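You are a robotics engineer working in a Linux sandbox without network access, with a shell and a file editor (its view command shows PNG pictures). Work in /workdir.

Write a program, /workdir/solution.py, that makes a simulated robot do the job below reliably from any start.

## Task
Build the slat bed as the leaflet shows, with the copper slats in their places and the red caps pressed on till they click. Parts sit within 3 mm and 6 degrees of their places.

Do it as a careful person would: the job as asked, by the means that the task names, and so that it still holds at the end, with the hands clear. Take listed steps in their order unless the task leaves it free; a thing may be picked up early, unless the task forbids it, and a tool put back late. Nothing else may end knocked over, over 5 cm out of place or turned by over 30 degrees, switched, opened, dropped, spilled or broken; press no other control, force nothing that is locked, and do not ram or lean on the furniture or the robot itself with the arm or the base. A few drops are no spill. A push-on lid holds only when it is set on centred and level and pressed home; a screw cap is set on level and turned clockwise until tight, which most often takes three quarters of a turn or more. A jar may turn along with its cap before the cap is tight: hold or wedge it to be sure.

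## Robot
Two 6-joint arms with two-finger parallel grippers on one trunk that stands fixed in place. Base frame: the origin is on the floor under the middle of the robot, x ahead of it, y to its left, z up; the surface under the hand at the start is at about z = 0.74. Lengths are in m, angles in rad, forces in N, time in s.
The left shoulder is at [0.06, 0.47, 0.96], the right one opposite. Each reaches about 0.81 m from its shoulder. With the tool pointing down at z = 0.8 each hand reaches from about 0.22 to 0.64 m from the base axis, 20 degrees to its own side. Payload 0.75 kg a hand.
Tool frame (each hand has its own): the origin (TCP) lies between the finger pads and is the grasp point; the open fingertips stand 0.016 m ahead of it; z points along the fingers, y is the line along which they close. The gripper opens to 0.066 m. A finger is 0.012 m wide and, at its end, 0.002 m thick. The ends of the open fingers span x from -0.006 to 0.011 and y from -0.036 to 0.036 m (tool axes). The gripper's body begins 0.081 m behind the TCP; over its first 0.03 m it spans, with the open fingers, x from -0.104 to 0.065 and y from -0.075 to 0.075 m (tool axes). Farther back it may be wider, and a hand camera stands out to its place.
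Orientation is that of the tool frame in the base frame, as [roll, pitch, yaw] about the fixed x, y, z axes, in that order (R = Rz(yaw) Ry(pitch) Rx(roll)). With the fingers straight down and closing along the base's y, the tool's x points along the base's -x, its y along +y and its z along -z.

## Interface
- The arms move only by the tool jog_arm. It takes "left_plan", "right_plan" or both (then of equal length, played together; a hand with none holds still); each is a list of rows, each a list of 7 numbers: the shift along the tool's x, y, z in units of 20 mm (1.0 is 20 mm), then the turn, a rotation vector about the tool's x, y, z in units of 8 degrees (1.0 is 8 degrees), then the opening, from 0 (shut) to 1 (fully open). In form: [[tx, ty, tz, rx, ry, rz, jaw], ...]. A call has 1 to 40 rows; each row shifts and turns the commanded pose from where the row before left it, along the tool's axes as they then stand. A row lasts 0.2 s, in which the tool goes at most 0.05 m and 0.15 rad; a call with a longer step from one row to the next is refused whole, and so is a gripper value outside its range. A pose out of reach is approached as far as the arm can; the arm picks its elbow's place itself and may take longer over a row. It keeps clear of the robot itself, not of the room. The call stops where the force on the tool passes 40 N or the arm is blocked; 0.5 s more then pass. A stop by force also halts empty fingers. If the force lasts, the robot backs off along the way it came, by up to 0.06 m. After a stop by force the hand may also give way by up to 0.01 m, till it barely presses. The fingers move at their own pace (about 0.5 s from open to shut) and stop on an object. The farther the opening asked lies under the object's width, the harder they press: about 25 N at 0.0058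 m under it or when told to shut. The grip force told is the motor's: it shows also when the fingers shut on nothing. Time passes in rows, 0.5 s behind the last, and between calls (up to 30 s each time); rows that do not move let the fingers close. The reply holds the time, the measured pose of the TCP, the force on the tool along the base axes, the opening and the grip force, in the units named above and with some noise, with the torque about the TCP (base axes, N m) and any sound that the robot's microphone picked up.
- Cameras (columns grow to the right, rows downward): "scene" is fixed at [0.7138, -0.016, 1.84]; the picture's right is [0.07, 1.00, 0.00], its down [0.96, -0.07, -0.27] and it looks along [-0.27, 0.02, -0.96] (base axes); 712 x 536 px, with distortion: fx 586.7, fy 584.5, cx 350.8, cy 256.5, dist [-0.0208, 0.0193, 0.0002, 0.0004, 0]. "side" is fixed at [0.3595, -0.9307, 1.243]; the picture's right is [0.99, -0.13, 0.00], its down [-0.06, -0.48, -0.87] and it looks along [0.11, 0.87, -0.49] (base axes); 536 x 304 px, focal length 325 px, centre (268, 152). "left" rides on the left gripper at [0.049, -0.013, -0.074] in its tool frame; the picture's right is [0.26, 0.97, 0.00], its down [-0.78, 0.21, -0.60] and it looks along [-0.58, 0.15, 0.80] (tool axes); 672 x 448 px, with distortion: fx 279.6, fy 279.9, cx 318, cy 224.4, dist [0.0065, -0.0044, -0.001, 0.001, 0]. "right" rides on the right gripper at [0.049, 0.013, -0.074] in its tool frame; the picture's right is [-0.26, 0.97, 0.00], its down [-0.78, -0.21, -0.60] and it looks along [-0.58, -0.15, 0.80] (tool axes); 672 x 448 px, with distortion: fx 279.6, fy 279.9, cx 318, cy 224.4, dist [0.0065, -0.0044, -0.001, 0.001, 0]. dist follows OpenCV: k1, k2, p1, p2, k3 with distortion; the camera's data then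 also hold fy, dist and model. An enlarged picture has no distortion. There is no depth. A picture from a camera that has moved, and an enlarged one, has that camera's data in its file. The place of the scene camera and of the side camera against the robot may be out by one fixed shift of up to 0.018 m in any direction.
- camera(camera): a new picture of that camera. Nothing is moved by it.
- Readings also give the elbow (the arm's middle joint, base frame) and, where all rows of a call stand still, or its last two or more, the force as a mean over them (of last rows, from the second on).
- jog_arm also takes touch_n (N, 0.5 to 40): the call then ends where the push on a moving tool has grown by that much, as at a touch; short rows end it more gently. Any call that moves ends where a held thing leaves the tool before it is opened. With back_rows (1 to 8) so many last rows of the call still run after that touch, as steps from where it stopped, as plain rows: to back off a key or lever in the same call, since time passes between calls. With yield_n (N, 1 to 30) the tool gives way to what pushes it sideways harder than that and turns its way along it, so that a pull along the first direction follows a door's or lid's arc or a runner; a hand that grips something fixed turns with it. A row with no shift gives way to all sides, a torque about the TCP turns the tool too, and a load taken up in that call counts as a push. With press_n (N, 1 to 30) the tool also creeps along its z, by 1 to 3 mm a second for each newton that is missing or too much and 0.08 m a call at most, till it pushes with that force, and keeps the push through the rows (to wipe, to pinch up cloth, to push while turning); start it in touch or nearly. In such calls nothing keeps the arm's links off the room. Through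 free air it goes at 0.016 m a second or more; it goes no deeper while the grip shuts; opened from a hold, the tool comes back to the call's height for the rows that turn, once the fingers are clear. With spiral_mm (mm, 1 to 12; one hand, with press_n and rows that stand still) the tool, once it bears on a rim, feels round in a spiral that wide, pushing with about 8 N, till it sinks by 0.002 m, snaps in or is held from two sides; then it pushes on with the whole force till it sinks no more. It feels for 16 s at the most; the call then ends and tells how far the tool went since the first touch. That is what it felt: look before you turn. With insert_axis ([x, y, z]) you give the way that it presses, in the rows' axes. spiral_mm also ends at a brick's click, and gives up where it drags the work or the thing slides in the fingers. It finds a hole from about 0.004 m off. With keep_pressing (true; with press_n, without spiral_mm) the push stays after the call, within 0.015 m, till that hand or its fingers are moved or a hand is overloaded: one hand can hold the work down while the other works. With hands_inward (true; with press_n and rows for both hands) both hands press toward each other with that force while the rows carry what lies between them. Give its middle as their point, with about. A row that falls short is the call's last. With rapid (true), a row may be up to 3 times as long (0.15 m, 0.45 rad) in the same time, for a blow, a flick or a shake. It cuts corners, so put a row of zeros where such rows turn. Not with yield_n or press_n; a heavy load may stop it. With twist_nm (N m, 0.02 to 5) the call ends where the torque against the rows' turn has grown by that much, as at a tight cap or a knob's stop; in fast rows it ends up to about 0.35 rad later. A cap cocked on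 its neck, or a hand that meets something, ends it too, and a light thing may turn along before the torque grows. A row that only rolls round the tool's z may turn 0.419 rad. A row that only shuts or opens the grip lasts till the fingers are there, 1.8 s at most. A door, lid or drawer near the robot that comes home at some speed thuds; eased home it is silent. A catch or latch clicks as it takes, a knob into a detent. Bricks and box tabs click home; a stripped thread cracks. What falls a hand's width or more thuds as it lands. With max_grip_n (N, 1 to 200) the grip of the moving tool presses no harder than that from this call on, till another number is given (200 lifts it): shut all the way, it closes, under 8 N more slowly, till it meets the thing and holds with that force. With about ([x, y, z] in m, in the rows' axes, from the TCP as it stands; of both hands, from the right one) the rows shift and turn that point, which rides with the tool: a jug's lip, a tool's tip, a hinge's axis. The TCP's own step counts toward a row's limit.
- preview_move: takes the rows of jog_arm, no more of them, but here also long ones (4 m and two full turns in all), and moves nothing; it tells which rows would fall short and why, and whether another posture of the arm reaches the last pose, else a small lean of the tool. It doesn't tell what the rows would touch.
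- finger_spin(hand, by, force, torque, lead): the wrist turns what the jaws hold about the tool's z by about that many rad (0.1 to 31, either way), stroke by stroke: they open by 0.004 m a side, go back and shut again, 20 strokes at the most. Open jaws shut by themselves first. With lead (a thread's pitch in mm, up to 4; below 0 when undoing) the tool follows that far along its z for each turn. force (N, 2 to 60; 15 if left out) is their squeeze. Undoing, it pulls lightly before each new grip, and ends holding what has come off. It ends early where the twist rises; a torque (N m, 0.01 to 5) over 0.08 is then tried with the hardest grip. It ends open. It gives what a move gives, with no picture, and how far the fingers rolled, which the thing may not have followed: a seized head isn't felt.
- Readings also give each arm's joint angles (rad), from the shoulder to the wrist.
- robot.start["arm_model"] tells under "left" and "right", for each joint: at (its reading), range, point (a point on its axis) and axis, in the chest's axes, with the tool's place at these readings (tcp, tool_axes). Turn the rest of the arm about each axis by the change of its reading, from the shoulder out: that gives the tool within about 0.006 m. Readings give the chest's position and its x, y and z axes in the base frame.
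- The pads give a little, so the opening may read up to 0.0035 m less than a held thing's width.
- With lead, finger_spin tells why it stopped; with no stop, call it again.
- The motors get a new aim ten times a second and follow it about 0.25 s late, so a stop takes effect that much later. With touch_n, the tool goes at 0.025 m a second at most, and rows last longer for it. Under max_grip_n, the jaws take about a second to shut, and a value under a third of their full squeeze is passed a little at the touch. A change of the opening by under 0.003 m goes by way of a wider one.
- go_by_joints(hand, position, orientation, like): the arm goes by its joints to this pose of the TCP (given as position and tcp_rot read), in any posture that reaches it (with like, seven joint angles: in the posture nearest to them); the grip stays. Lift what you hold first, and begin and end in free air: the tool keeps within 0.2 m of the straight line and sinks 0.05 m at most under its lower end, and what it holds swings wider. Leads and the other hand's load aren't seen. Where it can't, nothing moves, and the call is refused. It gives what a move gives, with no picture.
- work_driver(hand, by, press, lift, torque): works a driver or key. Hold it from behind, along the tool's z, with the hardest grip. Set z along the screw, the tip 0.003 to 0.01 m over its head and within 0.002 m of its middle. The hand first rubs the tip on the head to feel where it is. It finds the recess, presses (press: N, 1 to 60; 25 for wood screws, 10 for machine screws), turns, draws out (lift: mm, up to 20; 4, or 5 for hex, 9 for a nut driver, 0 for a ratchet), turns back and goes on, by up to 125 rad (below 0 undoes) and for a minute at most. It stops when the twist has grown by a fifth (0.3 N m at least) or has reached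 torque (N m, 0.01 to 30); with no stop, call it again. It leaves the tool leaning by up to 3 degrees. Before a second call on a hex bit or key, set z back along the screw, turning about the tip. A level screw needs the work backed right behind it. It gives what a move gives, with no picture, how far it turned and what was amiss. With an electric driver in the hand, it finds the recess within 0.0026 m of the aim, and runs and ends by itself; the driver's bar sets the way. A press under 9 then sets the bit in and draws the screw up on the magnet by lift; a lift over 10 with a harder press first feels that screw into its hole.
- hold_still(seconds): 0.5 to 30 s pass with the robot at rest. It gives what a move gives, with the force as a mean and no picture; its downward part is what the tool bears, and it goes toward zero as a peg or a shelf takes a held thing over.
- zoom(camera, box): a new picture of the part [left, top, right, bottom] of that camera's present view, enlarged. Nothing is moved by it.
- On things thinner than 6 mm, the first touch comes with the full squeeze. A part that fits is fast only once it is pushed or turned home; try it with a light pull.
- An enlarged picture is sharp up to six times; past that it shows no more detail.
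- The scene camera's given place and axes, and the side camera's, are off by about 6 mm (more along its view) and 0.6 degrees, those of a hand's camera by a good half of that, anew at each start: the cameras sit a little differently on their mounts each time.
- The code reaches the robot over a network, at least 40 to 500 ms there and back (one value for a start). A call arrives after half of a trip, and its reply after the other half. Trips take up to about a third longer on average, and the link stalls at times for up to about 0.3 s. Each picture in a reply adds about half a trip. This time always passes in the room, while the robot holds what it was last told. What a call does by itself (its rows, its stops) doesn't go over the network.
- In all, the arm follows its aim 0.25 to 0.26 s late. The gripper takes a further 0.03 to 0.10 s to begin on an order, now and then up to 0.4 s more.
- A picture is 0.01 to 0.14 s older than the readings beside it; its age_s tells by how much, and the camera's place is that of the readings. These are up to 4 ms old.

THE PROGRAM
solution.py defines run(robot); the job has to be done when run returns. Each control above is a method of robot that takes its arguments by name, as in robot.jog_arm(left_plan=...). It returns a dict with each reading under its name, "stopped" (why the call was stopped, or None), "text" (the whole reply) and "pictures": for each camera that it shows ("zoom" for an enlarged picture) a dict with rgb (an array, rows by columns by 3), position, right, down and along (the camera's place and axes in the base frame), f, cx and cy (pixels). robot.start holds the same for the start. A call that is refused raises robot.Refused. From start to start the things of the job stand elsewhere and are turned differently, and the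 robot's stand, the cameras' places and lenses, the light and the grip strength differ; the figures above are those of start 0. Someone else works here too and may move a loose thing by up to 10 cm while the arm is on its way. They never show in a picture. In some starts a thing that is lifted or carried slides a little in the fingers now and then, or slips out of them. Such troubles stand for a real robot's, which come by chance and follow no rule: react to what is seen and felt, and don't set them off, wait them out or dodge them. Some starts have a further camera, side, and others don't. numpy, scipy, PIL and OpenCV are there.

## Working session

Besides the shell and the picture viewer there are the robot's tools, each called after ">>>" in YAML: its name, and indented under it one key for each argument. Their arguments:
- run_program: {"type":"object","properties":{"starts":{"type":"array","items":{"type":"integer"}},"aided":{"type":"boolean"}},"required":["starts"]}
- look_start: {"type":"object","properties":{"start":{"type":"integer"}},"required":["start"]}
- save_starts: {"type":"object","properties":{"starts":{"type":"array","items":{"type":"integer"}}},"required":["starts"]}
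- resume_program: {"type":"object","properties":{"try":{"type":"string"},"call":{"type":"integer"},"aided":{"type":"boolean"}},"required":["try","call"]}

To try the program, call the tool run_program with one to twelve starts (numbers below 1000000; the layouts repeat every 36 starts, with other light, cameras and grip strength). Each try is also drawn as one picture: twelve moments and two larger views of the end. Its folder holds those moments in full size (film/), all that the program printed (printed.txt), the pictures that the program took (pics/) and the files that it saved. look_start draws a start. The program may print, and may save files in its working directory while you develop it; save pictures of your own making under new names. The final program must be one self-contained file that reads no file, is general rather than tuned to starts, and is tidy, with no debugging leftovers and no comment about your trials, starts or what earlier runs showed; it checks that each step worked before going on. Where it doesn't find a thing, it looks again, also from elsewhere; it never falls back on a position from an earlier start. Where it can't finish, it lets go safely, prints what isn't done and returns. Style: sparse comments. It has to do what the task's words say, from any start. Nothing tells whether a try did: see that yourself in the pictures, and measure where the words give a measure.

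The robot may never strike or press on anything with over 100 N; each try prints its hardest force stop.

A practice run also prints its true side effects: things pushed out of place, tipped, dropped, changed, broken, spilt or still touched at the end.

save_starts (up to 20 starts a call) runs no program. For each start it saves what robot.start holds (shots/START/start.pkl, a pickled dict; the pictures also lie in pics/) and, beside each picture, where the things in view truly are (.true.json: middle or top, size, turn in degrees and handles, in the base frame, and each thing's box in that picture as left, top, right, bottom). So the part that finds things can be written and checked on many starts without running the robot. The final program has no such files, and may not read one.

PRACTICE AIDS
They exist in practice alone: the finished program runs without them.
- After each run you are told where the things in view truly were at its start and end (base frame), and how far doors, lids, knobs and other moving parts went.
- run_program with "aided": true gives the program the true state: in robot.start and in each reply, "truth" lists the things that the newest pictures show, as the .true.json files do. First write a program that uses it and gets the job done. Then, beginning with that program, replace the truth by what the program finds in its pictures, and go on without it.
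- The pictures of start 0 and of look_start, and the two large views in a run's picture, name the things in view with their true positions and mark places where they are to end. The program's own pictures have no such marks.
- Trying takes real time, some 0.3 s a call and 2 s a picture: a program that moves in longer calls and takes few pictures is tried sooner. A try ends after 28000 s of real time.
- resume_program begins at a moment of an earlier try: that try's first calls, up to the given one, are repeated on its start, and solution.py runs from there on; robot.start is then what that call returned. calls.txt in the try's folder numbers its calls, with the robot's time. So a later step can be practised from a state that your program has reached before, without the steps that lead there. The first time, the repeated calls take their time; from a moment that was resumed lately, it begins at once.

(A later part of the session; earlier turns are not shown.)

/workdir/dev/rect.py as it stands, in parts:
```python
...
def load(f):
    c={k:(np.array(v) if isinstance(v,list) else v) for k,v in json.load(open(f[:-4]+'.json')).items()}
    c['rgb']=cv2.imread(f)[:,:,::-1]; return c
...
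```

```bash
cd /workdir; cat src/c_arm.py src/d_cell.py
```

```text
# ---------------------------------------------------------------- arms

UPPER_ARM, ELBOW_SET, FOREARM, WRIST_TO_TOOL = 0.3, 0.0596, 0.3, 0.1997
JOINT_LOW = np.array([-2.9, -1.2, 0.42, -2.2, 0.22, -2.95])
JOINT_HIGH = np.array([2.9, 1.195, 2.75, 2.2, 2.1, 2.95])
FLEX = spread(0.6, 0.15)        # what the model of an arm leaves unexplained in any one posture
PAD = np.array([3, 0, 10]) * MM


def links(q):
    """Poses of upper arm, forearm and tool, from the shoulder."""
    upper = rot_z(q[0]) @ rot_y(q[1])
    fore = upper @ rot_y(q[2])
    tool = fore @ rot_z(q[3]) @ rot_y(q[4]) @ rot_z(q[5])
    elbow = upper @ (ELBOW_SET, 0, UPPER_ARM)
    return pose(R=upper), pose(elbow, fore), pose(elbow + FOREARM * fore[:, 2] + WRIST_TO_TOOL * tool[:, 2], tool)


def posture(T):
    """Joint angles, elbow up, for a tool pose given from the shoulder; None out of reach."""
    x, y, z = T[:3, 3] - WRIST_TO_TOOL * T[:3, 2]
    upper, kink = np.hypot(ELBOW_SET, UPPER_ARM), np.arctan2(ELBOW_SET, UPPER_ARM)
    cosine = (x * x + y * y + z * z - upper ** 2 - FOREARM ** 2) / (2 * upper * FOREARM)
    if abs(cosine) > 1:
        return None
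    bend, waist = np.arccos(cosine), np.arctan2(y, x)
    lift = np.arctan2(np.hypot(x, y), z) - np.arctan2(FOREARM * np.sin(bend), upper + FOREARM * cosine) - kink
    M = (rot_z(waist) @ rot_y(lift + bend + kink)).T @ T[:3, :3]
    return np.array([waist, lift, bend + kink, np.arctan2(M[1, 2], M[0, 2]), np.arccos(np.clip(M[2, 2], -1, 1)),
                     np.arctan2(M[2, 1], -M[2, 0])])


def trail(q):
    """How far the joints end from their aims when they came upward (first row) or downward in angle."""
    load = np.sin(q[1] + 0.2)
    return MM * np.array([[-2.7, 1 + 5 * load, 2, -2.6, -2.5, -2.5],
                          [2.7, 17 + 25 * load, 16, 2.6, 4, 2.5]])


def eased(steps):
    return (1 - np.cos(np.pi * np.arange(1, steps + 1) / steps)) / 2


class Joints(Node):
    """The chain from shoulder to tool; its deviations are the errors of the joint readings."""
    q = np.zeros(6)

    @property
    def error(self):
        return self.world.x[self.slots]

    @property
    def local(self):
        return links(self.q + self.error)[2]

    def axes(self):
        q, base = self.q + self.error, self.parent.T
        upper, fore, tool = (base @ T for T in links(q))
        spins = np.array([base[:3, 2], upper[:3, 1], fore[:3, 1], fore[:3, 2],
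                          fore[:3, :3] @ rot_z(q[3])[:, 1], tool[:3, 2]])
        pivots = [base[:3, 3]] * 2 + [fore[:3, 3]] + [tool[:3, 3] - WRIST_TO_TOOL * tool[:3, 2]] * 3
        return np.vstack([np.cross(pivots, spins).T, spins.T])


def camera_pose(picture):
    u, _, vt = np.linalg.svd(np.c_[picture["right"], picture["down"], picture["along"]])
    return pose(picture["position"], u @ vt)


class Arm:
    def __init__(self, world, start, side):
        self.side, self.outward = side, 1 if side == "left" else -1
        self.signs = np.array([-1, 1, 1, -1, 1, -1]) if side == "left" else np.ones(6)
        self.shoulder = np.add(start["chest position"], start["arm_model"][side]["point"][1])
        self.base = Node(world, pose(self.shoulder), spread(6, 0.8))
        self.joints = Joints(world, pose(), np.array([15, 20, 20, 40, 50, 50]) * MM, self.base)
        self.tool = Node(world, pose(), FLEX, self.joints)
        self.pads = Node(world, pose(PAD), spread(0, 0), self.tool)
        self.joints.q = self.aim = self.angles(start)
        mount = inv(pose(self.shoulder) @ links(self.q)[2]) @ camera_pose(start["pictures"][side])
        self.camera = Node(world, mount, spread(3, 0.45), self.tool)
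        self.rest = np.array([1.45 * self.outward, -0.2, 1.85, 0, 1.4, 0])
        self.opening = self.asked = FULL_OPENING
        self.held = None
        self.bias, self.way = np.zeros((2, 6)), np.zeros(6)

    @property
    def q(self):
        return self.joints.q

    @property
    def T(self):
        return self.tool.T

    def angles(self, reply):
        return np.delete(reply[self.side + "_joint angles"], 2) * self.signs

    def update(self, reply):
        q = self.angles(reply)
        self.tool.fade(np.exp(-np.linalg.norm(q - self.q) / 0.5), FLEX)
        self.joints.q, self.opening = q, reply[self.side + "_opening"]

    def solve(self, T, spare=0.0):
        q = posture(inv(self.base.T) @ T @ inv(self.tool.local))
        if q is not None:
            q = q - self.joints.error
            if (q > JOINT_LOW + spare).all() and (q < JOINT_HIGH - spare).all():
                return q
        return None

    def need(self, T):
        q = self.solve(T, -0.02)
        if q is None:
            raise Trouble(f"the {self.side} hand cannot reach {T[:3, 3].round(3)}")
        return q

    def bodies(self, q=None, opening=None, loaded=True):
        base = self.base.T
        upper, fore, tool = (base @ T for T in links((self.q if q is None else q) + self.joints.error))
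        tool = tool @ self.tool.local
        out = gripper(tool, self.opening if opening is None else opening) + [(LINK, fore), (LINK, upper)]
        if self.held and loaded:
            out.append((self.held.shape, tool @ inv(self.T) @ self.held.T))
        return out

    def line(self, *poses, start=None):
        """Postures along straight lines from the tool's pose through these."""
        out = []
        for A, B in zip([self.T if start is None else start, *poses], poses):
            move = untwist(inv(A) @ B)
            length = max(np.linalg.norm(move[:3]), np.linalg.norm(move[3:]) / 5)
            out += [self.need(A @ twist(share * move)) for share in eased(1 + int(np.sqrt(length / 0.002)))]
        return out

    def swing(self, first, last):
        """Postures from one to another, the arm tipped up where anything would hang too low."""
        steps = 2 + int(np.abs((last - first) * (1.8, 1.8, 1.2, 1, 1, 1)).max() / 0.1)
        floor = min(CRUISE, *(lowest(self.bodies(q)) for q in (first, last)))
        out = []
        for share in eased(steps):
            q = first + share * (last - first)
            for _ in range(3):
                bodies = self.bodies(q)
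                short = floor - lowest(bodies)
                if short > MM:
                    q = q - (0, short / max(0.3, np.linalg.norm(bodies[0][1][:2, 3] - self.shoulder[:2])), 0, 0, 0, 0)
            out.append(q)
        return out

    def lead(self, postures):
        """Aims that lead each joint by as much as friction and weight make it trail."""
        at, lag, self.way, out = self.q, self.q - self.aim, np.zeros(6), []
        for q in postures:
            way = np.sign(q - at) * (abs(q - at) > 0.0006)
            lag = np.where(way != 0, np.where(way > 0, *(trail(q) + self.bias)), lag)
            at, self.way = np.where(way != 0, q, at), np.where(way != 0, way, self.way)
            out.append(at - lag)
        return out

    def learn(self, goal):
        for bias, way in zip(self.bias, (1, -1)):
            bias[:] = np.clip(bias + 0.6 * (self.way == way) * (self.q - goal), -0.012, 0.012)

    def rows(self, aims):
        """Steps of jog_arm, without the jaw, through the aims."""
        out = []
        for aim in aims:
            for count in itertools.count(1):
                poses = [links(self.aim + (aim - self.aim) * i / count)[2] for i in range(count + 1)]
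                steps = np.array([untwist(inv(A) @ B) for A, B in zip(poses, poses[1:])])
                if (np.linalg.norm(steps.reshape(-1, 2, 3), axis=2) < (0.048, 0.145)).all():
                    break
            out += (steps / np.repeat([0.02, np.radians(8)], 3)).tolist()
            self.aim = aim
        return out

    def miss(self, T, marks):
        """Level and upright distance of points that ride on the tool from where they lie at a pose."""
        error = carry(self.T, marks) - carry(T, marks)
        return np.linalg.norm(error[:, :2], axis=1).max(), abs(error[:, 2]).max()

    def viewpoints(self, target, distances, elevations, swings, rolls=(0,)):
        """Postures from which the hand's camera looks between the fingers at the target."""
        eye = self.camera.local[:3, 3]
        sight = (0, 0, -0.005) - eye
        sight /= np.linalg.norm(sight)
        axis = np.cross(sight, (0, 0, 1))
        straighten = twist(np.r_[0, 0, 0, axis / np.linalg.norm(axis) * np.arccos(sight[2])])[:3, :3]
        bearing = np.arctan2(*(target - self.shoulder)[1::-1])
        for distance, elevation, swing, roll in itertools.product(distances, elevations, swings, rolls):
            R = pointing(bearing + np.radians(swing), np.radians(90 - elevation)) @ rot_z(np.radians(roll))
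            T = pose(target - distance * R[:, 2] - R @ straighten @ eye, R @ straighten)
            q = self.solve(T, 0.08)
            if q is not None and T[0, 3] > 0.18 and lowest(self.bodies(q, FULL_OPENING)) > CRUISE + 0.015:
                yield q


def gripper(T, opening):
    return [(finger_shape(int(np.ceil(opening / MM))), T), (HAND, T)]


# ---------------------------------------------------------------- grips

LONG_WALL = Kind("wall", FRAME, 3.6, 20, (-110, -75, -40, 0, 40, 75, 110), (88.2, -88.2), 2, 18, 10, 0)
END_WALL = Kind("end", FRAME, 16, 27, (-32, 0, 32), (144, -144), 2, 18, 10, 0)
LEANS = (-30, -20, -10, 0, 10, 20, 28, 35, 42, 48)

# grip: number among the kind's grips; at: pose of the part, turned as the grip sees it
Hold = namedtuple("Hold", "cost grip at tool q")


@functools.lru_cache(None)
def grips(kind):
    """Tool poses in the frame of a part, each with a cost."""
    out = []
    for offset, wall, lean in itertools.product(kind.offsets, kind.walls, LEANS):
        R = pointing(0, np.radians(lean))
        drop = -min(R[2] @ (x, 0, 16.5) for x in (-3, 10))
        T = pose((offset * MM - R[0] @ PAD, wall * MM, (kind.tip + drop) * MM), R)
        off_centre = (offset / 45) ** 2 if kind.shape is not FRAME else 0
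        out.append((T, 0.7 * (lean / 40) ** 2 + 1.5 * (lean > 45) + off_centre))
    return out


def strain(q):
    """Cost of a posture near the ends of the arm's ranges or a straight wrist."""
    excess = np.maximum(0, [(q[1] - 1.03) / 0.2, (0.6 - q[4]) / 0.3, abs(q[3]) - 1.1, abs(q[5]) - 2.3])
    return excess @ excess


def holds(arm, kind, T):
    """The grips of a part at a pose that an arm can reach and lift from, best first."""
    out = []
    for turn in range(kind.turns):
        at = T @ flat(0, 0, 0, 2 * np.pi * turn / kind.turns)
        for number, (grip, cost) in enumerate(grips(kind)):
            tool = at @ grip
            q = arm.solve(tool, 0.02)
            if q is not None and arm.solve(raised(tool, max(0.03, CRUISE - T[2, 3])), 0.02) is not None:
                out.append(Hold(cost + strain(q), number, at, tool, q))
    return sorted(out, key=lambda h: h.cost)


@functools.lru_cache(None)
def grips_agree(kind, first, second, turn):
    """Whether two hands have room on one part."""
    A, B = grips(kind)[first][0], flat(0, 0, 0, np.pi * turn) @ grips(kind)[second][0]
    if abs(A[0, 3] - B[0, 3]) < 0.04 or (A[0, 3] - B[0, 3]) * (A[0, 2] - B[0, 2]) >= 0:
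        return False
    return all(gap(gripper(backed(A, a), 0.02), gripper(backed(B, b), 0.03), 0.015) >= 0.015
               for a, b in ((0, 0), (0, 0.04), (0.04, 0)))


# ---------------------------------------------------------------- the robot

class Cell:
    """Moves the arms, takes pictures and keeps what is known of the table."""

    def __init__(self, robot):
        self.robot, self.world, start = robot, World(), robot.start
        self.arms = [Arm(self.world, start, side) for side in ("left", "right")]
        self.pictures = start["pictures"]
        self.scene = Node(self.world, camera_pose(self.pictures["scene"]), spread((11, 11, 14), 0.6))
        self.lens = Node(self.world, pose(), spread(0, 0))
        self.table = Node(self.world, pose(), spread(0, 0))
        self.things, self.bounds = [], []
        self.adrift = True
        self.heard = ""

    def other(self, arm):
        return self.arms[arm is self.arms[0]]

    def bodies(self, *but):
        return [thing.body for thing in self.things if thing not in but]

    def all_bodies(self):
        return self.bodies() + [body for arm in self.arms for body in arm.bodies(loaded=False)]

    def read(self, reply):
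        for arm in self.arms:
            arm.update(reply)
        self.heard = reply["text"]
        if reply["stopped"]:
            self.adrift = True
            for arm in self.arms:
                arm.aim = arm.q
            raise Trouble(reply["stopped"])

    def send(self, aims, wait=0):
        """Plays aims, given for one arm or both, after so many rows that leave time for the jaws."""
        rows = {arm: [[0] * 6] * wait + arm.rows(aims[arm]) for arm in aims}
        count = max(map(len, rows.values()))
        plans = {arm.side + "_plan": [row + [arm.asked / FULL_OPENING] for row in plan + [[0] * 6] * (count - len(plan))]
                 for arm, plan in rows.items()}
        for i in range(0, count, 40):
            self.read(self.robot.jog_arm(**{name: plan[i:i + 40] for name, plan in plans.items()}))

    def move(self, arm, postures, opening=None):
        if opening is not None:
            arm.asked = opening
        self.send({arm: arm.lead(postures)}, wait=0 if opening is None else 2)
        if arm.held and arm.opening < arm.held.kind.thickness * MM / 3:
            raise Trouble(f"the {arm.held.name} is no longer in the hand")

    def jump(self, arm, q):
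        """Goes to a posture by the joints, which also makes the commanded pose a known one."""
        T = pose(arm.shoulder) @ links(q)[2]
        angles = [np.arctan2(T[2, 1], T[2, 2]), -np.arcsin(T[2, 0]), yaw_of(T)]
        arm.aim = q
        self.read(self.robot.go_by_joints(hand=arm.side, position=T[:3, 3].tolist(), orientation=list(map(float, angles)),
                                          like=np.insert(q * arm.signs, 2, 0).tolist()))

    def crowded(self, arm, postures, room=0.02):
        others = self.other(arm).bodies()
        return any(gap(arm.bodies(q), others, room) < room for q in postures[::-2])

    def rise(self, arm):
        """Postures that take the hand, or what it holds, up to where it can travel."""
        short = CRUISE - lowest(arm.bodies())
        if short < 3 * MM:
            return []
        back = backed(arm.T, 0 if arm.held else min(0.035, short))
        via = [back] if not arm.held and arm.solve(back) is not None else []
        top = (via or [arm.T])[0]
        return arm.line(*via, raised(top, arm.T[2, 3] + short + MM - top[2, 3]))

    def travel(self, arm, q, then=(), opening=None):
        """Goes up, over to a posture and on along straight lines; the other arm makes way."""
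        up = self.rise(arm)
        path = arm.swing((up or [arm.q])[-1], q) + arm.line(*then, start=arm.bodies(q)[0][1])
        if self.crowded(arm, up + path):
            other = self.other(arm)
            if not other.held and q is not arm.rest:
                self.travel(other, other.rest)
            if self.crowded(arm, up + path, 0.008):
                raise Trouble("the arms are in each other's way")
        if up and opening is not None:
            self.move(arm, up)
            up = []
        arm.bias *= 0.5
        self.move(arm, up + path, opening)

    def park(self):
        for arm in sorted(self.arms, key=lambda a: -a.T[2, 3]):
            if self.adrift or abs(arm.q - arm.rest).max() > 0.1:
                self.travel(arm, arm.rest, opening=None if arm.held else FULL_OPENING)
        if self.adrift:
            for arm in self.arms:
                self.jump(arm, arm.rest)
            self.adrift = False

    def approach(self, arm, T, via, marks, tolerance, opening=None):
        """Comes to a pose by way of another, again and again until the readings agree with it."""
        for _ in range(7):
            postures = arm.line(via, T)
            self.move(arm, postures, opening)
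            arm.learn(postures[-1])
            level, upright = arm.miss(T, marks)
            if level < tolerance and upright < 2.5 * MM:
                return
            opening, tolerance = None, tolerance * 1.12
        raise Trouble(f"the {arm.side} hand does not settle")

    def shoot(self, arm=None, focus=None):
        """A picture by the scene camera or a hand's, enlarged around the focus points if any."""
        name = arm.side if arm else "scene"
        if arm:
            self.lens.reset(pose(), spread(0.15, 0.06), arm.camera)
        else:
            self.lens.reset(pose(), spread((0.3, 0.3, 1), 0.02), self.scene)
        if focus is not None:
            data, local = self.pictures[name], carry(inv(self.lens.T), focus)
            size = np.array(data["rgb"].shape[1::-1])
            u = (data["cx"], data["cy"]) + data["f"] * local[:, :2] / np.maximum(local[:, 2:], 0.03)
            half = size / 2 * max(1 / 6, (np.ptp(u, axis=0) / size).max())
            if (half < 0.4 * size).all():
                middle = np.clip((u.min(0) + u.max(0)) / 2, half, size - half)
                box = np.r_[middle - half, middle + half].tolist()
                return View(self.robot.zoom(camera=name, box=box)["pictures"]["zoom"], self.lens)
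        return View(self.robot.camera(camera=name)["pictures"][name], self.lens)

    def match(self, view, things):
        """Fits things to a picture, and takes the result if the first of them is really there."""
        fit = Fit(view, things, self.all_bodies)
        main = things[0]
        if fit.count[main] < 8 or fit.share[main] < 0.3:
            return False
        fit.accept()
        return True

    def around(self, thing, margin=0.02):
        return carry(thing.T, corners(*zip(thing.shape.low - margin, thing.shape.high + margin)))
```

```bash
cd /workdir; cat src/e_job.py
```

```text
# ---------------------------------------------------------------- the job

# seat: pose in the frame; entry: height over the seat at which the part begins to go in
Step = namedtuple("Step", "name kind seat entry")
Leg = namedtuple("Leg", "arm start end")

SLAT_SEAT = FLOOR + NOTCH_FLOOR
CAP_SEAT = BLOCK_TOP + FENCE_BASE


def seat(x, y, z, yaw=0.0):
    return flat(x * MM, y * MM, z * MM, yaw)


def leaflet():
    steps = [Step("pan", PAN, seat(0, 0, FLOOR), 0)]
    steps += [Step("comb", COMB, seat(0, y, FLOOR), (BLOCK_TOP - FLOOR) * MM) for y in (COMB_Y, -COMB_Y)]
    for name, slots in (("copper slat", COPPER_SLOTS), ("steel slat", sorted(set(range(1, 11)) - set(COPPER_SLOTS)))):
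        steps += [Step(name, SLAT, seat(NOTCHES[slot - 1], 0, SLAT_SEAT, np.pi / 2), (COMB_TOP - NOTCH_FLOOR) * MM)
                  for slot in slots]
    steps += [Step("fence", FENCE, seat(0, y, BLOCK_TOP), (PIN_TOP - BLOCK_TOP) * MM) for y in (PIN_Y, -PIN_Y)]
    steps += [Step("cap", CAP, seat(x, y, CAP_SEAT), (PIN_TOP - CAP_SEAT) * MM)
              for x in (PIN_X, -PIN_X) for y in (PIN_Y, -PIN_Y)]
    return steps


ROUGH = spread((5, 5, 0.3), (0.1, 0.1, 1.5))
IN_HOLDER = spread((1.2, 0.5, 0.3), (0.5, 0.1, 0.25))
IN_PADS = spread((1.2, 0.25, 1.2), (0.4, 1.0, 0.25))
SLIP = spread((1.5, 0.05, 1.5), (0.1, 1.5, 0.05))


class Job(Cell):
    def __init__(self, robot):
        super().__init__(robot)
        self.todo = leaflet()
        self.frame = self.tray = self.rack = None
        self.edge = None

    # ------------------------------------------------------------ finding things

    def add(self, name, shape, T, sigma, kind=None, parent=None):
        self.things.append(Thing(name, shape, Node(self.world, T, sigma, parent), kind))
        return self.things[-1]

    def parts(self, name):
        return [t for t in self.things if t.name.endswith(name)]

    def grounded(self, T):
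        """The pose set down on the floor of a tray or on the table."""
        on_tray = any((abs(carry(inv(t.T), T[:3, 3]))[:2] < t.shape.high[:2]).all() for t in (self.tray, self.rack) if t)
        return flat(T[0, 3], T[1, 3], TABLE + TRAY_FLOOR * MM * on_tray, yaw_of(T))

    def contents(self, holder):
        return [t for t in self.things if t.node.parent is holder.node]

    def locate(self, thing, view):
        """Tries the likely places of a thing in an overview, each with an enlarged picture."""
        group = [thing] + self.contents(thing)
        twins = [t for t in self.parts(thing.name) if t is not thing and t.T[2, 3] > TABLE - 0.01]
        old = thing.node.nominal
        for T in sorted(candidates(view, thing.name), key=lambda T: np.linalg.norm(T[:2, 3] - old[:2, 3]) > 0.15):
            if any(distance_to(*t.body, raised(T, 0.008)[None, :3, 3], 0.02) < 0.012 for t in twins):
                continue
            if thing.kind:
                T = self.grounded(T)
                if T[0, 3] < self.edge or gap([(thing.shape, raised(T, 0.002))], self.bounds + [self.rack.body]) <= 0:
                    continue
            if thing is self.tray and (self.frame.T[:3, 3] - T[:3, 3]) @ T[:3, 1] < 0 \
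                    or thing is not self.tray and old[:3, 0] @ T[:3, 0] < 0:
                T = T @ flat(0, 0, 0, np.pi)
            thing.node.reset(T, ROUGH * (1, 1, 1, 1, 1, thing.kind is not CAP))
            self.follow_scene(thing)
            if self.match(self.shoot(focus=self.around(thing, 0.03)), group):
                return True
        thing.node.reset(old, ROUGH)
        return False

    def follow_scene(self, thing):
        """A place read off the scene picture shares that camera's error."""
        eye, at = self.scene.T[:3, 3], thing.T[:3, 3]
        S = self.scene.sensitivity()
        shift = S[:3] + np.cross(S[3:].T, at).T
        shift -= np.outer((at - eye) / (at - eye)[2], shift[2])
        G = np.eye(len(self.world.x))
        G[thing.node.slots] += np.linalg.solve(thing.node.axes(), np.vstack([shift, np.zeros((2, len(G))), S[5]])
                                               - np.outer(np.r_[np.cross((0, 0, 1), at), 0, 0, 0], S[5]))
        self.world.cov = G @ self.world.cov @ G.T

    def find(self, *things):
        self.park()
        missing = list(things)
        for _ in range(3):
            view = self.shoot()
            missing = [thing for thing in missing if not self.locate(thing, view)]
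            if not missing:
                return
        raise Trouble(f"cannot find the {missing[0].name}")

    def survey(self):
        away = flat(0, 0, 0)
        for arm in self.arms:
            self.jump(arm, arm.rest)
        self.adrift = False
        self.edge = Chart(self.shoot(), 0).table_edge()
        self.frame = self.add("frame", FRAME, away, ROUGH)
        self.tray = self.add("tray", TRAY, away, ROUGH)
        self.rack = self.add("rack", RACK, away, ROUGH)
        for y in TRAY_COMBS:
            self.add("comb", COMB.shape, seat(0, y, HOLDER_FLOOR), IN_HOLDER, COMB, self.tray.node)
        for y in NOTCHES:
            self.add("slat", SLAT.shape, seat(0, y, HOLDER_FLOOR), IN_HOLDER, SLAT, self.rack.node)
        self.find(self.frame, self.tray, self.rack)
        far = max(t.box()[:, 0].max() for t in (self.frame, self.tray, self.rack))
        self.bounds = [(BACKDROP, flat(far + 0.04, 0, TABLE))]
        self.tell_slats()
        self.find(*(self.add(kind.name, kind.shape, away, ROUGH, kind) for kind in [PAN] + [FENCE] * 2 + [CAP] * 4))

    def tell_slats(self):
        view = self.shoot(focus=self.around(self.rack))
        top = np.linspace((-0.055, 0, 0.039), (0.055, 0, 0.039), 40)

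        def redness(slat):
            colour = view.colour(carry(slat.T, top))
            return np.median(colour[:, 0] - colour[:, 2])

        for rank, slat in enumerate(sorted(self.parts("slat"), key=redness, reverse=True)):
            slat.name = "copper slat" if rank < len(COPPER_SLOTS) else "steel slat"

    def calibrate(self, arm):
        """Looks at known things from the postures in which the arm is least known."""
        supply = min((self.tray, self.rack), key=lambda t: np.linalg.norm(t.T[:3, 3] - arm.shoulder))
        middle = (self.frame.T[:3, 3] + supply.T[:3, 3]) / 2
        options = [(q, target) for target in (self.frame.T[:3, 3], middle)
                   for q in arm.viewpoints(target + (0, 0, 0.03), (0.24, 0.33), (35, 55, 80), (-60, -30, 0, 30, 60))
                   if gap(arm.bodies(q), self.bounds) > 0.015]

        def ignorance(option):
            now, arm.joints.q = arm.q, option[0]
            value = doubt(arm.tool, self.frame.node, carry(arm.T, [(0.15, 0, 0), (0, 0.15, 0), (-0.15, 0, 0)]))
            arm.joints.q = now
            return value

        seen = 0
        for _ in range(9):
            first = min(options, key=lambda o: strain(o[0]) + abs(o[0][3:]).max() / 3 + (o[1] is middle))
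            q, _ = choice = max(options, key=ignorance) if seen else first
            options = [o for o in options if o is not choice]
            self.travel(arm, q)
            context = [supply] + self.contents(supply) + self.parts("fence") if seen else []
            seen += self.match(self.shoot(arm), [self.frame] + context)
            if seen == 5:
                return
        raise Trouble(f"the {arm.side} camera does not make out the frame")

    # ------------------------------------------------------------ planning

    def has_room(self, kind, hold, extra, obstacles):
        hand = gripper(hold.tool, (kind.thickness + extra) * MM)
        return lowest(hand) > TABLE + 1.5 * MM and gap(hand[1:], obstacles, 0.008) >= 0.008 \
            and gap(hand[:1], obstacles, 0.0015) >= 0.0015

    def route(self, part, goal):
        """The legs that take a part to a pose: one, or two with a handover in the air."""
        kind, obstacles = part.kind, self.bodies(part) + self.bounds
        starts = {arm: holds(arm, kind, part.T) for arm in self.arms}
        ends = {arm: holds(arm, kind, goal) for arm in self.arms}
        verdicts = {}

        def free(first, last):
            for hold, extra in ((first, kind.wide), (last, kind.slack)):
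                if id(hold) not in verdicts:
                    verdicts[id(hold)] = self.has_room(kind, hold, extra, obstacles)
                if not verdicts[id(hold)]:
                    return False
            return True

        options = [(a.cost + b.cost + 0.08 * abs(a.q - b.q).max(), arm, a, arm, b)
                   for arm in self.arms for a in starts[arm] for b in ends[arm] if a.grip == b.grip]
        if kind is not CAP:
            options += [(a.cost + b.cost + 2.5, arm, a, self.other(arm), b)
                        for arm in self.arms for a in starts[arm] for b in ends[self.other(arm)]]
        for _, giver, first, taker, last in sorted(options, key=lambda o: o[0]):
            if giver is taker:
                if free(first, last):
                    return [Leg(giver, first, last)]
                continue
            for turn in (0, 1):
                if grips_agree(kind, first.grip, last.grip, turn) and free(first, last):
                    meeting = self.meeting(kind, giver, first, taker, last, turn)
                    if meeting:
                        return [Leg(giver, first, meeting[0]), Leg(taker, meeting[1], last)]
        return None

    def meeting(self, kind, giver, first, taker, last, turn):
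        options = []
        for x, y, yaw in itertools.product((0.32, 0.39), (-0.08, 0, 0.08), np.radians(range(0, 360, 30))):
            pair = []
            for arm, hold, k in ((giver, first, 0), (taker, last, turn)):
                at = flat(x, y, CRUISE + 0.01, yaw + np.pi * k)
                tool = at @ grips(kind)[hold.grip][0]
                q = arm.solve(tool, 0.08)
                if q is None or arm.solve(backed(tool, 0.09), 0.02) is None:
                    break
                pair.append(Hold(strain(q) + 0.1 * abs(q - hold.q).max(), hold.grip, at, tool, q))
            else:
                options.append(pair)
        for a, b in sorted(options, key=lambda pair: pair[0].cost + pair[1].cost)[:6]:
            if a.cost + b.cost < 2 and gap(giver.bodies(a.q, 0.02, False), taker.bodies(b.q, 0.03, False), 0.015) >= 0.015:
                return a, b
        return None

    def free_spots(self, keep_clear=()):
        """Places on the table or the trays where a cap can stand with room for the fingers."""
        ring = np.array(circle(0, 0, 0.003, 0.028, 12) + circle(0, 0, 0.003, 0.014, 6))
        outer = np.array(circle(0, 0, 0.03, 0.04, 16))
        span = np.vstack([self.tray.box(), self.rack.box()])
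        bodies = self.bodies() + self.bounds + list(keep_clear)
        for x in np.arange(self.edge + 0.03, span[:, 0].max(), 0.02):
            for y in np.arange(span[:, 1].min(), span[:, 1].max(), 0.02):
                T = self.grounded(flat(x, y, TABLE))
                points = carry(T, np.vstack([ring, outer]))
                if all(distance_to(*body, points, 0.002) >= 0.002 for body in bodies):
                    yield T

    # ------------------------------------------------------------ taking and putting

    def neighbours(self, part):
        holder = next((t for t in self.things if t.node is part.node.parent), None)
        if holder is None:
            return []
        near = [t for t in self.contents(holder) if t is not part and gap([t.body], [part.body], 0.04) < 0.04]
        return [holder] + near

    def grasp(self, arm, thing, kind, tool):
        """Looks at a thing from above the grip, then closes the hand on it."""
        grip = inv(thing.T) @ tool
        lookout = backed(tool, 0.075)
        if arm.solve(lookout) is None:
            lookout = raised(backed(tool, 0.03), 0.05)
        lookout = raised(lookout, max(0, CRUISE - lowest(gripper(lookout, FULL_OPENING))))
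        self.travel(arm, arm.need(lookout), opening=FULL_OPENING)
        if thing.node.parent is not self.other(arm).pads:
            thing.node.loosen(spread((1, 0.5, 0.2) if thing.node.parent else (1.5, 1.5, 0.2), (0.1, 0.1, 0.3)))
        if not self.match(self.shoot(arm), [thing] + self.neighbours(thing)):
            raise Trouble(f"the {thing.name} is not where it was")
        tool = thing.T @ grip
        depth = (thing.shape.high[2] - kind.tip * MM + 0.005) / -tool[2, 2]
        self.approach(arm, backed(tool, depth), backed(tool, depth + 0.01), [PAD], 1.8 * MM,
                      (kind.thickness + kind.wide) * MM)
        self.move(arm, arm.line(tool))
        level, upright = arm.miss(tool, [PAD])
        if level > 5 * MM or upright > 5 * MM:
            raise Trouble(f"the fingers do not get down to the {thing.name}")
        self.move(arm, [], 0)
        if not -3.5 < arm.opening / MM - kind.thickness < 2.5 or arm.opening < 0.8 * MM:
            raise Trouble(f"the fingers missed the {thing.name}")
        return grip

    def take(self, arm, part, tool):
        grip = self.grasp(arm, part, part.kind, tool)
        slide = untwist(inv(part.T @ grip) @ arm.T) * (1, 0, 1, 0, 1, 0)
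        arm.pads.reset(pose(PAD), IN_PADS, arm.tool)
        part.node.reset(inv(grip @ twist(slide) @ pose(PAD)), spread(0, 0), arm.pads)
        part.seat = None
        giver = self.other(arm)
        arm.held = part
        if giver.held is part:
            giver.held = None
            self.move(giver, [], (part.kind.thickness + part.kind.wide) * MM)
            self.move(giver, giver.line(backed(giver.T, 0.08)))
        return grip

    def release(self, arm, anchor):
        part, arm.held = arm.held, None
        part.node.reset(inv(anchor.T) @ part.T, spread(1.5, (1, 0.7, 0.7)), None if anchor is self.table else anchor)
        self.move(arm, [], (part.kind.thickness + part.kind.slack) * MM)

    def watch(self, watcher, part, normal):
        """Posts the free hand where its camera has a good side view of a part."""
        worker = self.other(watcher)
        busy, marks = worker.bodies(), carry(part.T, part.shape.skin[::max(1, len(part.shape.skin) // 40)])
        target, solid = marks.mean(0), worker.bodies(loaded=False) + self.bodies(part)

        def merit(q):
            own = watcher.bodies(q, FULL_OPENING)
            camera = own[0][1] @ watcher.camera.local
            local, sight = carry(inv(camera), marks), target - camera[:3, 3]
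            seen = (abs(local[:, :2]) < local[:, 2:] * (1.0, 0.7)).all(1) & ~hidden(camera[:3, 3], marks, solid + own[:1])
            distance = np.linalg.norm(sight)
            return seen.mean() * (0.3 + abs(sight @ normal) / distance) / np.sqrt(distance)

        options = watcher.viewpoints(target, (0.27, 0.35, 0.45), (18, 28, 40), (-75, -50, -25, 0, 25, 50))
        ranked = sorted([(merit(q) - 0.3 * strain(q), q) for q in options] + [(1.35 * merit(watcher.q), None)],
                        key=lambda o: -o[0])
        for _, q in ranked:
            if q is None:
                return self.move(watcher, [], FULL_OPENING) if watcher.asked < FULL_OPENING else None
            if gap(watcher.bodies(q, FULL_OPENING), busy + self.bounds, 0.04) >= 0.04 \
                    and not self.crowded(watcher, watcher.swing(watcher.q, q)):
                return self.travel(watcher, q, opening=FULL_OPENING)

    def inspect(self, arm, part):
        """Measures a part against the frame, with as many cameras as it takes."""
        context = [self.frame] + [t for t in self.contents(self.frame) if t.kind in (COMB, FENCE) and t is not part]
        focus, seen = self.around(part, 0.045 if part.kind is CAP else 0.025), 0
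        for camera, box in ((self.other(arm), focus), (arm, None), (None, focus)):
            seen += self.match(self.shoot(camera, box), [part] + context)
            if seen > 1 and doubt(part.node, self.frame.node, part.box()) < 0.45 * MM:
                break
        if not seen:
            raise Trouble(f"lost sight of the {part.name}")

    def offset(self, part, goal):
        """Greatest distances of a part from a pose in the frame: along it, across it and in height."""
        ends = part.shape.box * (1, 1, 0)
        return abs(carry(inv(goal) @ inv(self.frame.T) @ part.T, ends) - ends).max(0)

    def insert(self, arm, step, goal):
        part = arm.held

        def tool_at(height):
            return self.frame.T @ raised(goal, height) @ inv(part.T) @ arm.T

        hover = step.entry + 0.014
        over = tool_at(max(hover, CRUISE - (self.frame.T @ goal)[2, 3]))
        self.travel(arm, arm.need(over), [tool_at(hover)])
        self.watch(self.other(arm), part, part.T[:3, 1])
        for _ in range(4):
            arm.pads.loosen(SLIP)
            self.inspect(arm, part)
            marks = carry(inv(arm.T) @ part.T, part.shape.box * (1, 0, 0))
            self.approach(arm, tool_at(step.entry + 0.003), tool_at(step.entry + 0.011), marks, step.kind.play * MM)
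            engaged = max(0, step.entry - 0.008)
            self.move(arm, arm.line(tool_at(engaged)))
            arm.pads.loosen(SLIP / 2)
            self.inspect(arm, part)
            along, across, height = self.offset(part, raised(goal, engaged))
            if height < 3.5 * MM and max(along, across) < (2.5 if step.entry else 1.3) * MM:
                break
            self.move(arm, arm.line(raised(arm.T, 0.014)))
        else:
            raise Trouble(f"the {part.name} does not go in")
        if step.entry:
            self.move(arm, arm.line(raised(arm.T, -engaged - 1.5 * MM)))
        self.release(arm, self.frame.node)

    def set_down(self, arm, T):
        part = arm.held
        tool = T @ inv(part.T) @ arm.T
        self.travel(arm, arm.need(raised(tool, CRUISE - T[2, 3])), [raised(tool, 0.01), raised(tool, -2 * MM)])
        self.release(arm, self.table)
        part.node.reset(self.grounded(part.T), ROUGH / 2)

    def move_cap(self, cap, spots):
        for T in spots[:25]:
            legs = self.route(cap, T)
            if legs:
                arm, start, end = legs[0]
                grip = self.take(arm, cap, start.tool)
                return self.set_down(arm, end.tool @ inv(grip))
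        raise Trouble("no place to stand a cap")

    def press(self, cap):
        """Pushes a cap down with the shut fingertips until it clicks."""
        top = raised(cap.T, CAP_TOP * MM)
        options = []
        for arm, heading, lean in itertools.product(self.arms, range(0, 360, 30), (0, 10, 20, 30, 40)):
            R = pointing(np.radians(heading), np.radians(lean))
            tool = pose(top[:3, 3] - R @ (0.009 if lean else 0.0035, 0, 0.0165), R)
            q = arm.solve(tool, 0.03)
            if q is not None and arm.solve(raised(tool, -0.04)) is not None:
                options.append((strain(q) + (lean / 30) ** 2 + 0.3 * abs(q - arm.q).max(), arm, tool))
        arm, tool = next(((arm, tool) for _, arm, tool in sorted(options, key=lambda o: o[0])
                          if gap(gripper(tool, 0), self.bodies(cap) + self.bounds, 0.005) >= 0.005), (None, None))
        if arm is None:
            raise Trouble("a cap is out of reach")
        self.travel(arm, arm.need(raised(tool, 0.04)), opening=0)
        self.approach(arm, raised(tool, 0.004), raised(tool, 0.014), [PAD], 1.5 * MM)
        clicked, at = False, arm.T
        for depth in (0.012, 0.022, 0.032, 0.04):
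            self.move(arm, arm.line(raised(tool, -depth), start=at))
            at, clicked = raised(tool, -depth), "click" in self.heard
            if clicked:
                break
        self.move(arm, arm.line(tool, raised(tool, 0.02), start=at))
        return clicked

    def fit(self, step):
        goal = self.frame.T @ step.seat
        loose = sorted((t for t in self.parts(step.name) if t.seat is None),
                       key=lambda t: np.linalg.norm(t.T[:3, 3] - goal[:3, 3]))
        part, legs = next(((t, legs) for t in loose if (legs := self.route(t, goal))), (loose[0], None))
        if legs is None and step.kind is CAP:
            taker = min(self.arms, key=lambda a: np.linalg.norm(a.shoulder - goal[:3, 3]))
            self.move_cap(part, sorted(self.free_spots(), key=lambda T: max(
                np.linalg.norm(arm.shoulder - T[:3, 3]) for arm in (taker, self.other(taker)))))
            legs = self.route(part, goal)
        if legs is None:
            raise Trouble(f"no way to take the {part.name} to its place")
        self.current = part
        end = inv(self.frame.T) @ legs[-1].end.tool
        grip = self.take(legs[0].arm, part, legs[0].start.tool)
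        if len(legs) > 1:
            self.travel(legs[0].arm, legs[0].end.q)
            legs[0].arm.pads.loosen(SLIP)
            grip = self.take(legs[1].arm, part, part.T @ grip @ inv(legs[0].end.tool) @ legs[1].start.tool)
        arm, goal = legs[-1].arm, end @ inv(grip)
        self.insert(arm, step, goal)
        self.move(arm, self.rise(arm))
        if step.kind is CAP:
            print("cap before", self.offset(part, goal) * 1e3)
            self.inspect(arm, part)
            print("cap seen", self.offset(part, goal) * 1e3)
            if not self.press(part):
                print("no click")
            part.node.loosen(spread((0.5, 0.5, 3), (1, 1, 0)))
        else:
            self.move(arm, [], FULL_OPENING)
        self.inspect(arm, part)
        if self.offset(part, goal).max() > 2.5 * MM and step.kind is not CAP:
            raise Trouble(f"the {part.name} does not sit right")
        part.seat = goal

    # ------------------------------------------------------------ the frame

    def reach_cost(self, centres, yaws, reach):
        """How awkward the remaining steps are with the frame at each of these places."""
        lengthwise = np.c_[np.cos(yaws), np.sin(yaws)]
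        crosswise = lengthwise[:, ::-1] * (-1, 1)
        total = 0
        for step in self.todo:
            supply = np.mean([t.T[:3, 3] for t in self.parts(step.name) if t.seat is None], axis=0)
            home = min(self.arms, key=lambda a: np.linalg.norm(a.shoulder - supply))
            spot = centres + step.seat[0, 3] * lengthwise + step.seat[1, 3] * crosswise
            axis = crosswise if step.kind is SLAT else lengthwise
            costs = []
            for arm in self.arms:
                way = spot - arm.shoulder[:2]
                distance = np.linalg.norm(way, axis=1)
                along = distance if step.kind is CAP else abs((way * axis).sum(1))
                spare = reach ** 2 - distance ** 2 + along ** 2
                stretch = np.maximum(0, along - np.sqrt(np.maximum(spare, 0))) / (0.125 if step.kind in (CAP, PAN) else 0.16)
                costs.append(np.where((spare < 0) | (stretch > 1), 30 + 100 * distance, stretch ** 2) + 0.35 * (arm is not home))
            total = total + np.minimum(*costs)
        return total

    def frame_goal(self):
        """The place for the frame that best trades reach against the way there."""
        here = self.frame.T
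        moves = corners(np.arange(-0.2, 0.021, 0.01), np.arange(-0.08, 0.081, 0.01), np.radians(range(-30, 31, 10)))
        moves[abs(moves) < 1e-9] = 0
        centres, yaws = here[:2, 3] + moves[:, :2], yaw_of(here) + moves[:, 2]
        fixed = [t for t in self.things if t.kind is not CAP and self.frame.node not in t.node.lineage()]
        points = np.vstack([carry(t.T, t.shape.skin[::3])[:, :2] for t in fixed])
        points = points[np.linalg.norm(points - here[:2, 3], axis=1) < 0.4]

        def room(move):
            local = (points - here[:2, 3] - move[:2]) @ rot_z(yaw_of(here) + move[2])[:2, :2]
            return (abs(local) - FRAME.high[:2]).max(1).min()

        near_side = centres[:, 0] - np.c_[abs(np.cos(yaws)), abs(np.sin(yaws))] @ FRAME.high[:2]
        cost = self.reach_cost(centres, yaws, 0.585) + 1.5 * moves.any(1) + 10 * np.linalg.norm(moves[:, :2], axis=1) \
            + 5 * abs(moves[:, 2]) + 30 * np.maximum(0, self.edge - near_side) + 100 * (centres[:, 0] < self.edge + 0.06)
        needed = min(0.015, room(np.zeros(3)) - 2 * MM)
        best = next(i for i in np.argsort(cost) if all(room(moves[i] * share) >= needed for share in (1, 0.66, 0.33)))
        return flat(*centres[best], TABLE, yaws[best]) if moves[best].any() else None

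    def sliding_grips(self, goal):
        """Grips on the frame's walls, for both hands if they can, that pull it straight to the goal."""
        here, obstacles = self.frame.T, self.bodies(self.frame, *self.contents(self.frame)) + self.bounds
        pull = (goal - here)[:3, 3] + (-1e-3, 0, 0)
        pull /= np.linalg.norm(pull)
        options = {arm: [] for arm in self.arms}
        for arm, (kind, yaw) in itertools.product(self.arms, ((LONG_WALL, 0), (END_WALL, np.pi / 2))):
            for hold in holds(arm, kind, here @ flat(0, 0, 0, yaw)):
                last = goal @ inv(here) @ hold.tool
                q = arm.solve(last, 0.06)
                if q is not None and hold.tool[:3, 3] @ pull > here[:3, 3] @ pull - 0.05 \
                        and self.has_room(kind, hold, kind.wide, self.bodies() + self.bounds) \
                        and gap(gripper(last, 0.03), obstacles, 0.008) >= 0.008:
                    lever = hold.tool[:3, 3] - here[:3, 3]
                    options[arm].append((0.5 * (hold.cost + strain(q)) - 5 * lever @ pull, np.cross(pull, lever)[2],
                                         arm, kind, hold, q))
        teams = [(a[0] + b[0] + ((a[1] + b[1]) / 0.07) ** 2 + (0.15 / (abs(a[1] - b[1]) + 0.02)) ** 2, (a, b))
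                 for a, b in itertools.product(*options.values())]
        teams += [(a[0] + (a[1] / 0.03) ** 2 + 12, (a,)) for arm in self.arms for a in options[arm]]
        for _, team in sorted(teams, key=lambda t: t[0]):
            stages = [[arm.bodies(hold.q, 0.035) for _, _, arm, _, hold, _ in team],
                      [arm.bodies(q, 0.035) for _, _, arm, _, _, q in team]]
            if len(team) == 1 or all(gap(*stage, 0.03) >= 0.03 for stage in stages):
                return [(arm, kind, hold.tool) for _, _, arm, kind, hold, _ in team]
        raise Trouble("the frame is out of reach")

    def slide(self, goal):
        team = self.sliding_grips(goal)
        hands = [arm for arm, _, _ in team]
        start = self.frame.T
        goal = inv(start) @ goal
        for arm, kind, tool in team:
            self.grasp(arm, self.frame, kind, self.frame.T @ inv(start) @ tool)
        goal, targets = self.frame.T @ goal, {arm: arm.T for arm in hands}
        for _ in range(14):
            here = self.frame.T
            left = untwist(inv(here) @ goal)
            size = max(np.linalg.norm(left[:3]), abs(left[5]) * 0.2)
            if size < 0.006 or any(arm.miss(targets[arm], [PAD])[0] > 0.035 for arm in hands):
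                break
            shift = here @ twist(left * min(1, 0.025 / size)) @ inv(here)
            before = np.mean([arm.T[:3, 3] for arm in hands], axis=0)
            self.send({arm: arm.lead([arm.need(between(targets[arm], shift @ targets[arm], share)) for share in eased(5)])
                       for arm in hands})
            targets = {arm: shift @ T for arm, T in targets.items()}
            moved = np.mean([arm.T[:3, 3] for arm in hands], axis=0) - before
            self.frame.node.reset(flat(*(here[:2, 3] + moved[:2]), TABLE, yaw_of(here)), ROUGH)
            self.follow_scene(self.frame)
            if not self.match(self.shoot(focus=self.around(self.frame)), [self.frame]):
                break
        self.send({arm: list(np.linspace(arm.aim, arm.q - trail(arm.q).mean(0), 4)[1:]) for arm in hands})
        for arm, kind, _ in team:
            self.move(arm, [], (kind.thickness + kind.wide) * MM)
        for arm in hands:
            self.move(arm, self.rise(arm))
        self.frame.node.loosen(ROUGH / 3)
        for camera in [None] + hands:
            self.match(self.shoot(camera, None if camera else self.around(self.frame)), [self.frame])

    def place_frame(self):
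        """Slides the frame to where every place in it can be reached, if it is not there."""
        for _ in range(3):
            goal = self.frame_goal()
            if goal is None:
                return
            swept = [(SWEEP, between(self.frame.T, goal, share)) for share in (0, 0.5, 1, 1.1)]
            for cap in self.parts("cap"):
                if cap.seat is None and gap([cap.body], swept) < 0.02:
                    self.move_cap(cap, sorted(self.free_spots(swept), key=lambda T: np.linalg.norm((T - cap.T)[:3, 3])))
            self.slide(goal)

    # ------------------------------------------------------------ the whole

    def build(self):
        self.survey()
        for arm in self.arms:
            self.calibrate(arm)
        self.place_frame()
        while self.todo:
            self.fit(self.todo[0])
            self.todo.pop(0)
        self.park()


def run(robot):
    job = Job(robot)
    job.build()
```

```bash
cd /workdir; cat dev/lay.py dev/t12.py dev/mont.py; cat solution.py | head -30; ls runs; ls shots/0 shots/0/pics; python3 -c "
import pickle
s=pickle.load(open('shots/0/start.pkl','rb'))
print(s.keys()); print({k:(v if k!='rgb' else v.shape) for k,v in s['pictures']['left'].items()})
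print(pickle.load(open('dev/edges.pkl','rb')))
"
```

```text
import json,glob,numpy as np,pickle
def layout(n):
    seen={}
    for f in sorted(glob.glob(f'/workdir/shots/{n}/pics/000_*.true.json')):
        for t in json.load(open(f))['things']: seen[(t['name'],tuple(t['centre']))]=t
    out={}
    for t in seen.values(): out.setdefault(t['name'],[]).append((t['centre'][0],t['centre'][1],t['yaw']))
    return out
if __name__=='__main__':
  for n in range(36):
    L=layout(n); sl=sorted(L['steel slat']+L['copper slat'],key=lambda a:a[1])
    print(n,'F',L['slat frame'],'P',L.get('slag pan'),'C',sorted(L['slat comb'],key=lambda a:-a[1]),'E',sorted(L['fence'],key=lambda a:-a[1]),'S',len(sl),sl[0],sl[-1])
import sys,pickle,time; sys.path.insert(0,'/workdir/dev')
from core import *; from lay import layout
def cam(p): return pose(p['position'],cv2.Rodrigues(cv2.Rodrigues(np.c_[p['right'],p['down'],p['along']])[0])[0])
for n in map(int,sys.argv[1:]) if sys.argv[1:] else range(36):
    st=pickle.load(open(f'shots/{n}/start.pkl','rb')); p=st['pictures']['scene']; w=World(); v=View(p,Node(w,cam(p),spread(10,.6))); L=layout(n)
    c1=max(L['slat comb'],key=lambda a:a[1]); S=np.array(L['steel slat']+L['copper slat'])
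    tr={'frame':L['slat frame'],'pan':L.get('slag pan',[(0,0,0)]),'fence':L['fence'],'rack':[(*S[:,:2].mean(0),S[0,2])],'tray':[(*carry(flat(c1[0],c1[1],0,np.radians(c1[2])),(0,-.1075,0))[:2],c1[2])]}
    s=f'{n:2d} e{Chart(v,0).table_edge():.3f}'; t0=time.time()
    for name,tt in tr.items():
        C=candidates(v,name); s+=f' |{name[:2]}'
        for x,y,a in tt:
            d=[np.hypot(T[0,3]-x,T[1,3]-y) for T in C]; i=int(np.argmin(d)) if d else 0
            s+=f' #{i} {d[i]*1e3:3.0f} {(np.degrees(yaw_of(C[i]))-a+90)%180-90:2.0f}' if d else ' none'
    print(s,'caps',len(candidates(v,'cap')),'%.1fs'%(time.time()-t0),flush=True)
import sys,glob
from PIL import Image, ImageDraw
out=sys.argv[1]; nc=int(sys.argv[2]); sc=float(sys.argv[3]); fs=sys.argv[4:]
ims=[Image.open(f).convert('RGB') for f in fs]
ims=[i.resize((int(i.width*sc),int(i.height*sc)),Image.LANCZOS) for i in ims]
w=max(i.width for i in ims); h=max(i.height for i in ims)
W=Image.new('RGB',(w*nc,h*((len(ims)+nc-1)//nc)))
for k,(i,f) in enumerate(zip(ims,fs)):
    ImageDraw.Draw(i).text((3,3),f.split('/')[-1],fill=(255,255,0)); W.paste(i,((k%nc)*w,(k//nc)*h))
W.save(out)
import sys; sys.path.insert(0,'/workdir/dev')
from ctl import *
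from vis import carry
np.set_printoptions(suppress=True,linewidth=200)
def scene(b,p,w=60):
    c=b.r.start['pictures']['scene']; u,v=proj(c,p); b.zoom('scene',[u-w,v-w*.75,u+w,v+w*.75])
def main(b):
    L,R=Arm(b,'left'),Arm(b,'right'); F=flat(0.448,-0.006,0.74,np.radians(36))
    for A in(L,R):
        A.learn=lambda *a:None; A.lo=np.array([-3,5,4,-2,-2,-2])*1e-3; A.hi=np.array([3,38,17,2,5,3])*1e-3
    L.go(down([.38,.16,.93],-90,42))
    for yaw,jaw in((0,.3),(90,.3),(-90+1,.3)):
        R.go(down([.38,-.12,.90],yaw,0),jaw); c=b.cam('left'); u,v=proj(c,[.38,-.12,.97]); b.zoom('left',[u-180,max(0,v-120),u+180,max(0,v-120)+240]); scene(b,[.38,-.12,.97],90)
    R.go(down([.38,-.25,.90],0,0))
    grips=[down([.08,.088,.036],180,0),down([-.144,-.0,.04],90,0)]
    grips=[down([-.0,.088,.036],0,15),down([-.144,-.0,.04],90,15)]
    hand=lambda F,i:F@grips[i]
    for i,A in enumerate((L,R)):
        G=hand(F,i); A.go(up(G,.08),.5); A.line(G); A.grip(0); b.cam(A.h)
    for k in range(14):
        Fk=flat(0.448+min(k+1,7)*.012,-0.006,0.74,np.radians(36-max(0,k-6)*5.5))
        QS=[]
        for i,A in enumerate((L,R)):
            a=A.aim; q=A.ik(hand(Fk,i))-(A.lo+A.hi)/2; QS.append([a+(q-a)*(j+1)/4 for j in range(4)])
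        r=both(b,(L,R),QS)
        print(k,*[(A.miss(hand(Fk,i))[:3].round(1),r[A.h+'_force'],r[A.h+'_opening']) for i,A in enumerate((L,R))])
        if r['stopped']: break
    scene(b,F[:3,3],140); b.cam('left'); b.cam('right'); b.cam('side')
    both(b,(L,R),[[(A.aim+A.q-(A.lo+A.hi)/2)/2,A.q-(A.lo+A.hi)/2] for A in(L,R)])
    for A in(L,R): A.grip(.5); A.line(up(A.true(),.08))
003_start14
004_start0
005_start0
006_start0
007_start0
008_start0
009_start0
010_start0
010_start14
010_start7
011_start0
011_start14
011_start7
012_start0
013_start0
shots/0:
pics
start.pkl

shots/0/pics:
000_left.json
000_left.png
000_left.true.json
000_right.json
000_right.png
000_right.true.json
000_scene.json
000_scene.png
000_scene.true.json
000_side.json
000_side.png
000_side.true.json
dict_keys(['stopped', 'text', 'time', 'left_position', 'left_tcp_rot', 'left_force', 'left_ft_torque', 'left_opening', 'left_grasp_force', 'left_joint angles', 'left_elbow', 'right_position', 'right_tcp_rot', 'right_force', 'right_ft_torque', 'right_opening', 'right_grasp_force', 'right_joint angles', 'right_elbow', 'chest position', 'chest axes', 'pictures', 'arm_model'])
{'position': array([0.3091, 0.2031, 1.127 ]), 'right': array([-0.2548,  0.9669,  0.0136]), 'down': array([0.7834, 0.1982, 0.5892]), 'along': array([ 0.567 ,  0.1608, -0.8079]), 'f': 279.6, 'cx': 318.0, 'cy': 224.4, 'fy': 279.9, 'dist': array([ 0.0065, -0.0044, -0.001 ,  0.001 ,  0.    ]), 'model': 'radial', 'age_s': 0.027, 'rgb': (448, 672, 3)}
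{0: np.float64(0.26799999999999935), 1: np.float64(0.36799999999999944), 2: np.float64(0.25599999999999934), 3: np.float64(0.26799999999999935), 4: np.float64(0.37199999999999944), 5: np.float64(0.22799999999999931), 6: np.float64(0.36799999999999944), 7: np.float64(0.37599999999999945), 8: np.float64(0.3199999999999994), 9: np.float64(0.3319999999999994), 10: np.float64(0.25599999999999934), 11: np.float64(0.27599999999999936), 12: np.float64(0.3519999999999994), 13: np.float64(0.27199999999999935), 14: np.float64(0.37599999999999945), 15: np.float64(0.26399999999999935), 16: np.float64(0.25999999999999934), 17: np.float64(0.2239999999999993), 18: np.float64(0.22799999999999931), 19: np.float64(0.3159999999999994), 20: np.float64(0.26799999999999935), 21: np.float64(0.27199999999999935), 22: np.float64(0.3199999999999994), 23: np.float64(0.2159999999999993), 24: np.float64(0.3039999999999994), 25: np.float64(0.2199999999999993), 26: np.float64(0.25999999999999934), 27: np.float64(0.27599999999999936), 28: np.float64(0.25599999999999934), 29: np.float64(0.3159999999999994), 30: np.float64(0.26799999999999935), 31: np.float64(0.27999999999999936), 32: np.float64(0.28399999999999936), 33: np.float64(0.27199999999999935), 34: np.float64(0.37599999999999945), 35: np.float64(0.3239999999999994)}
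```

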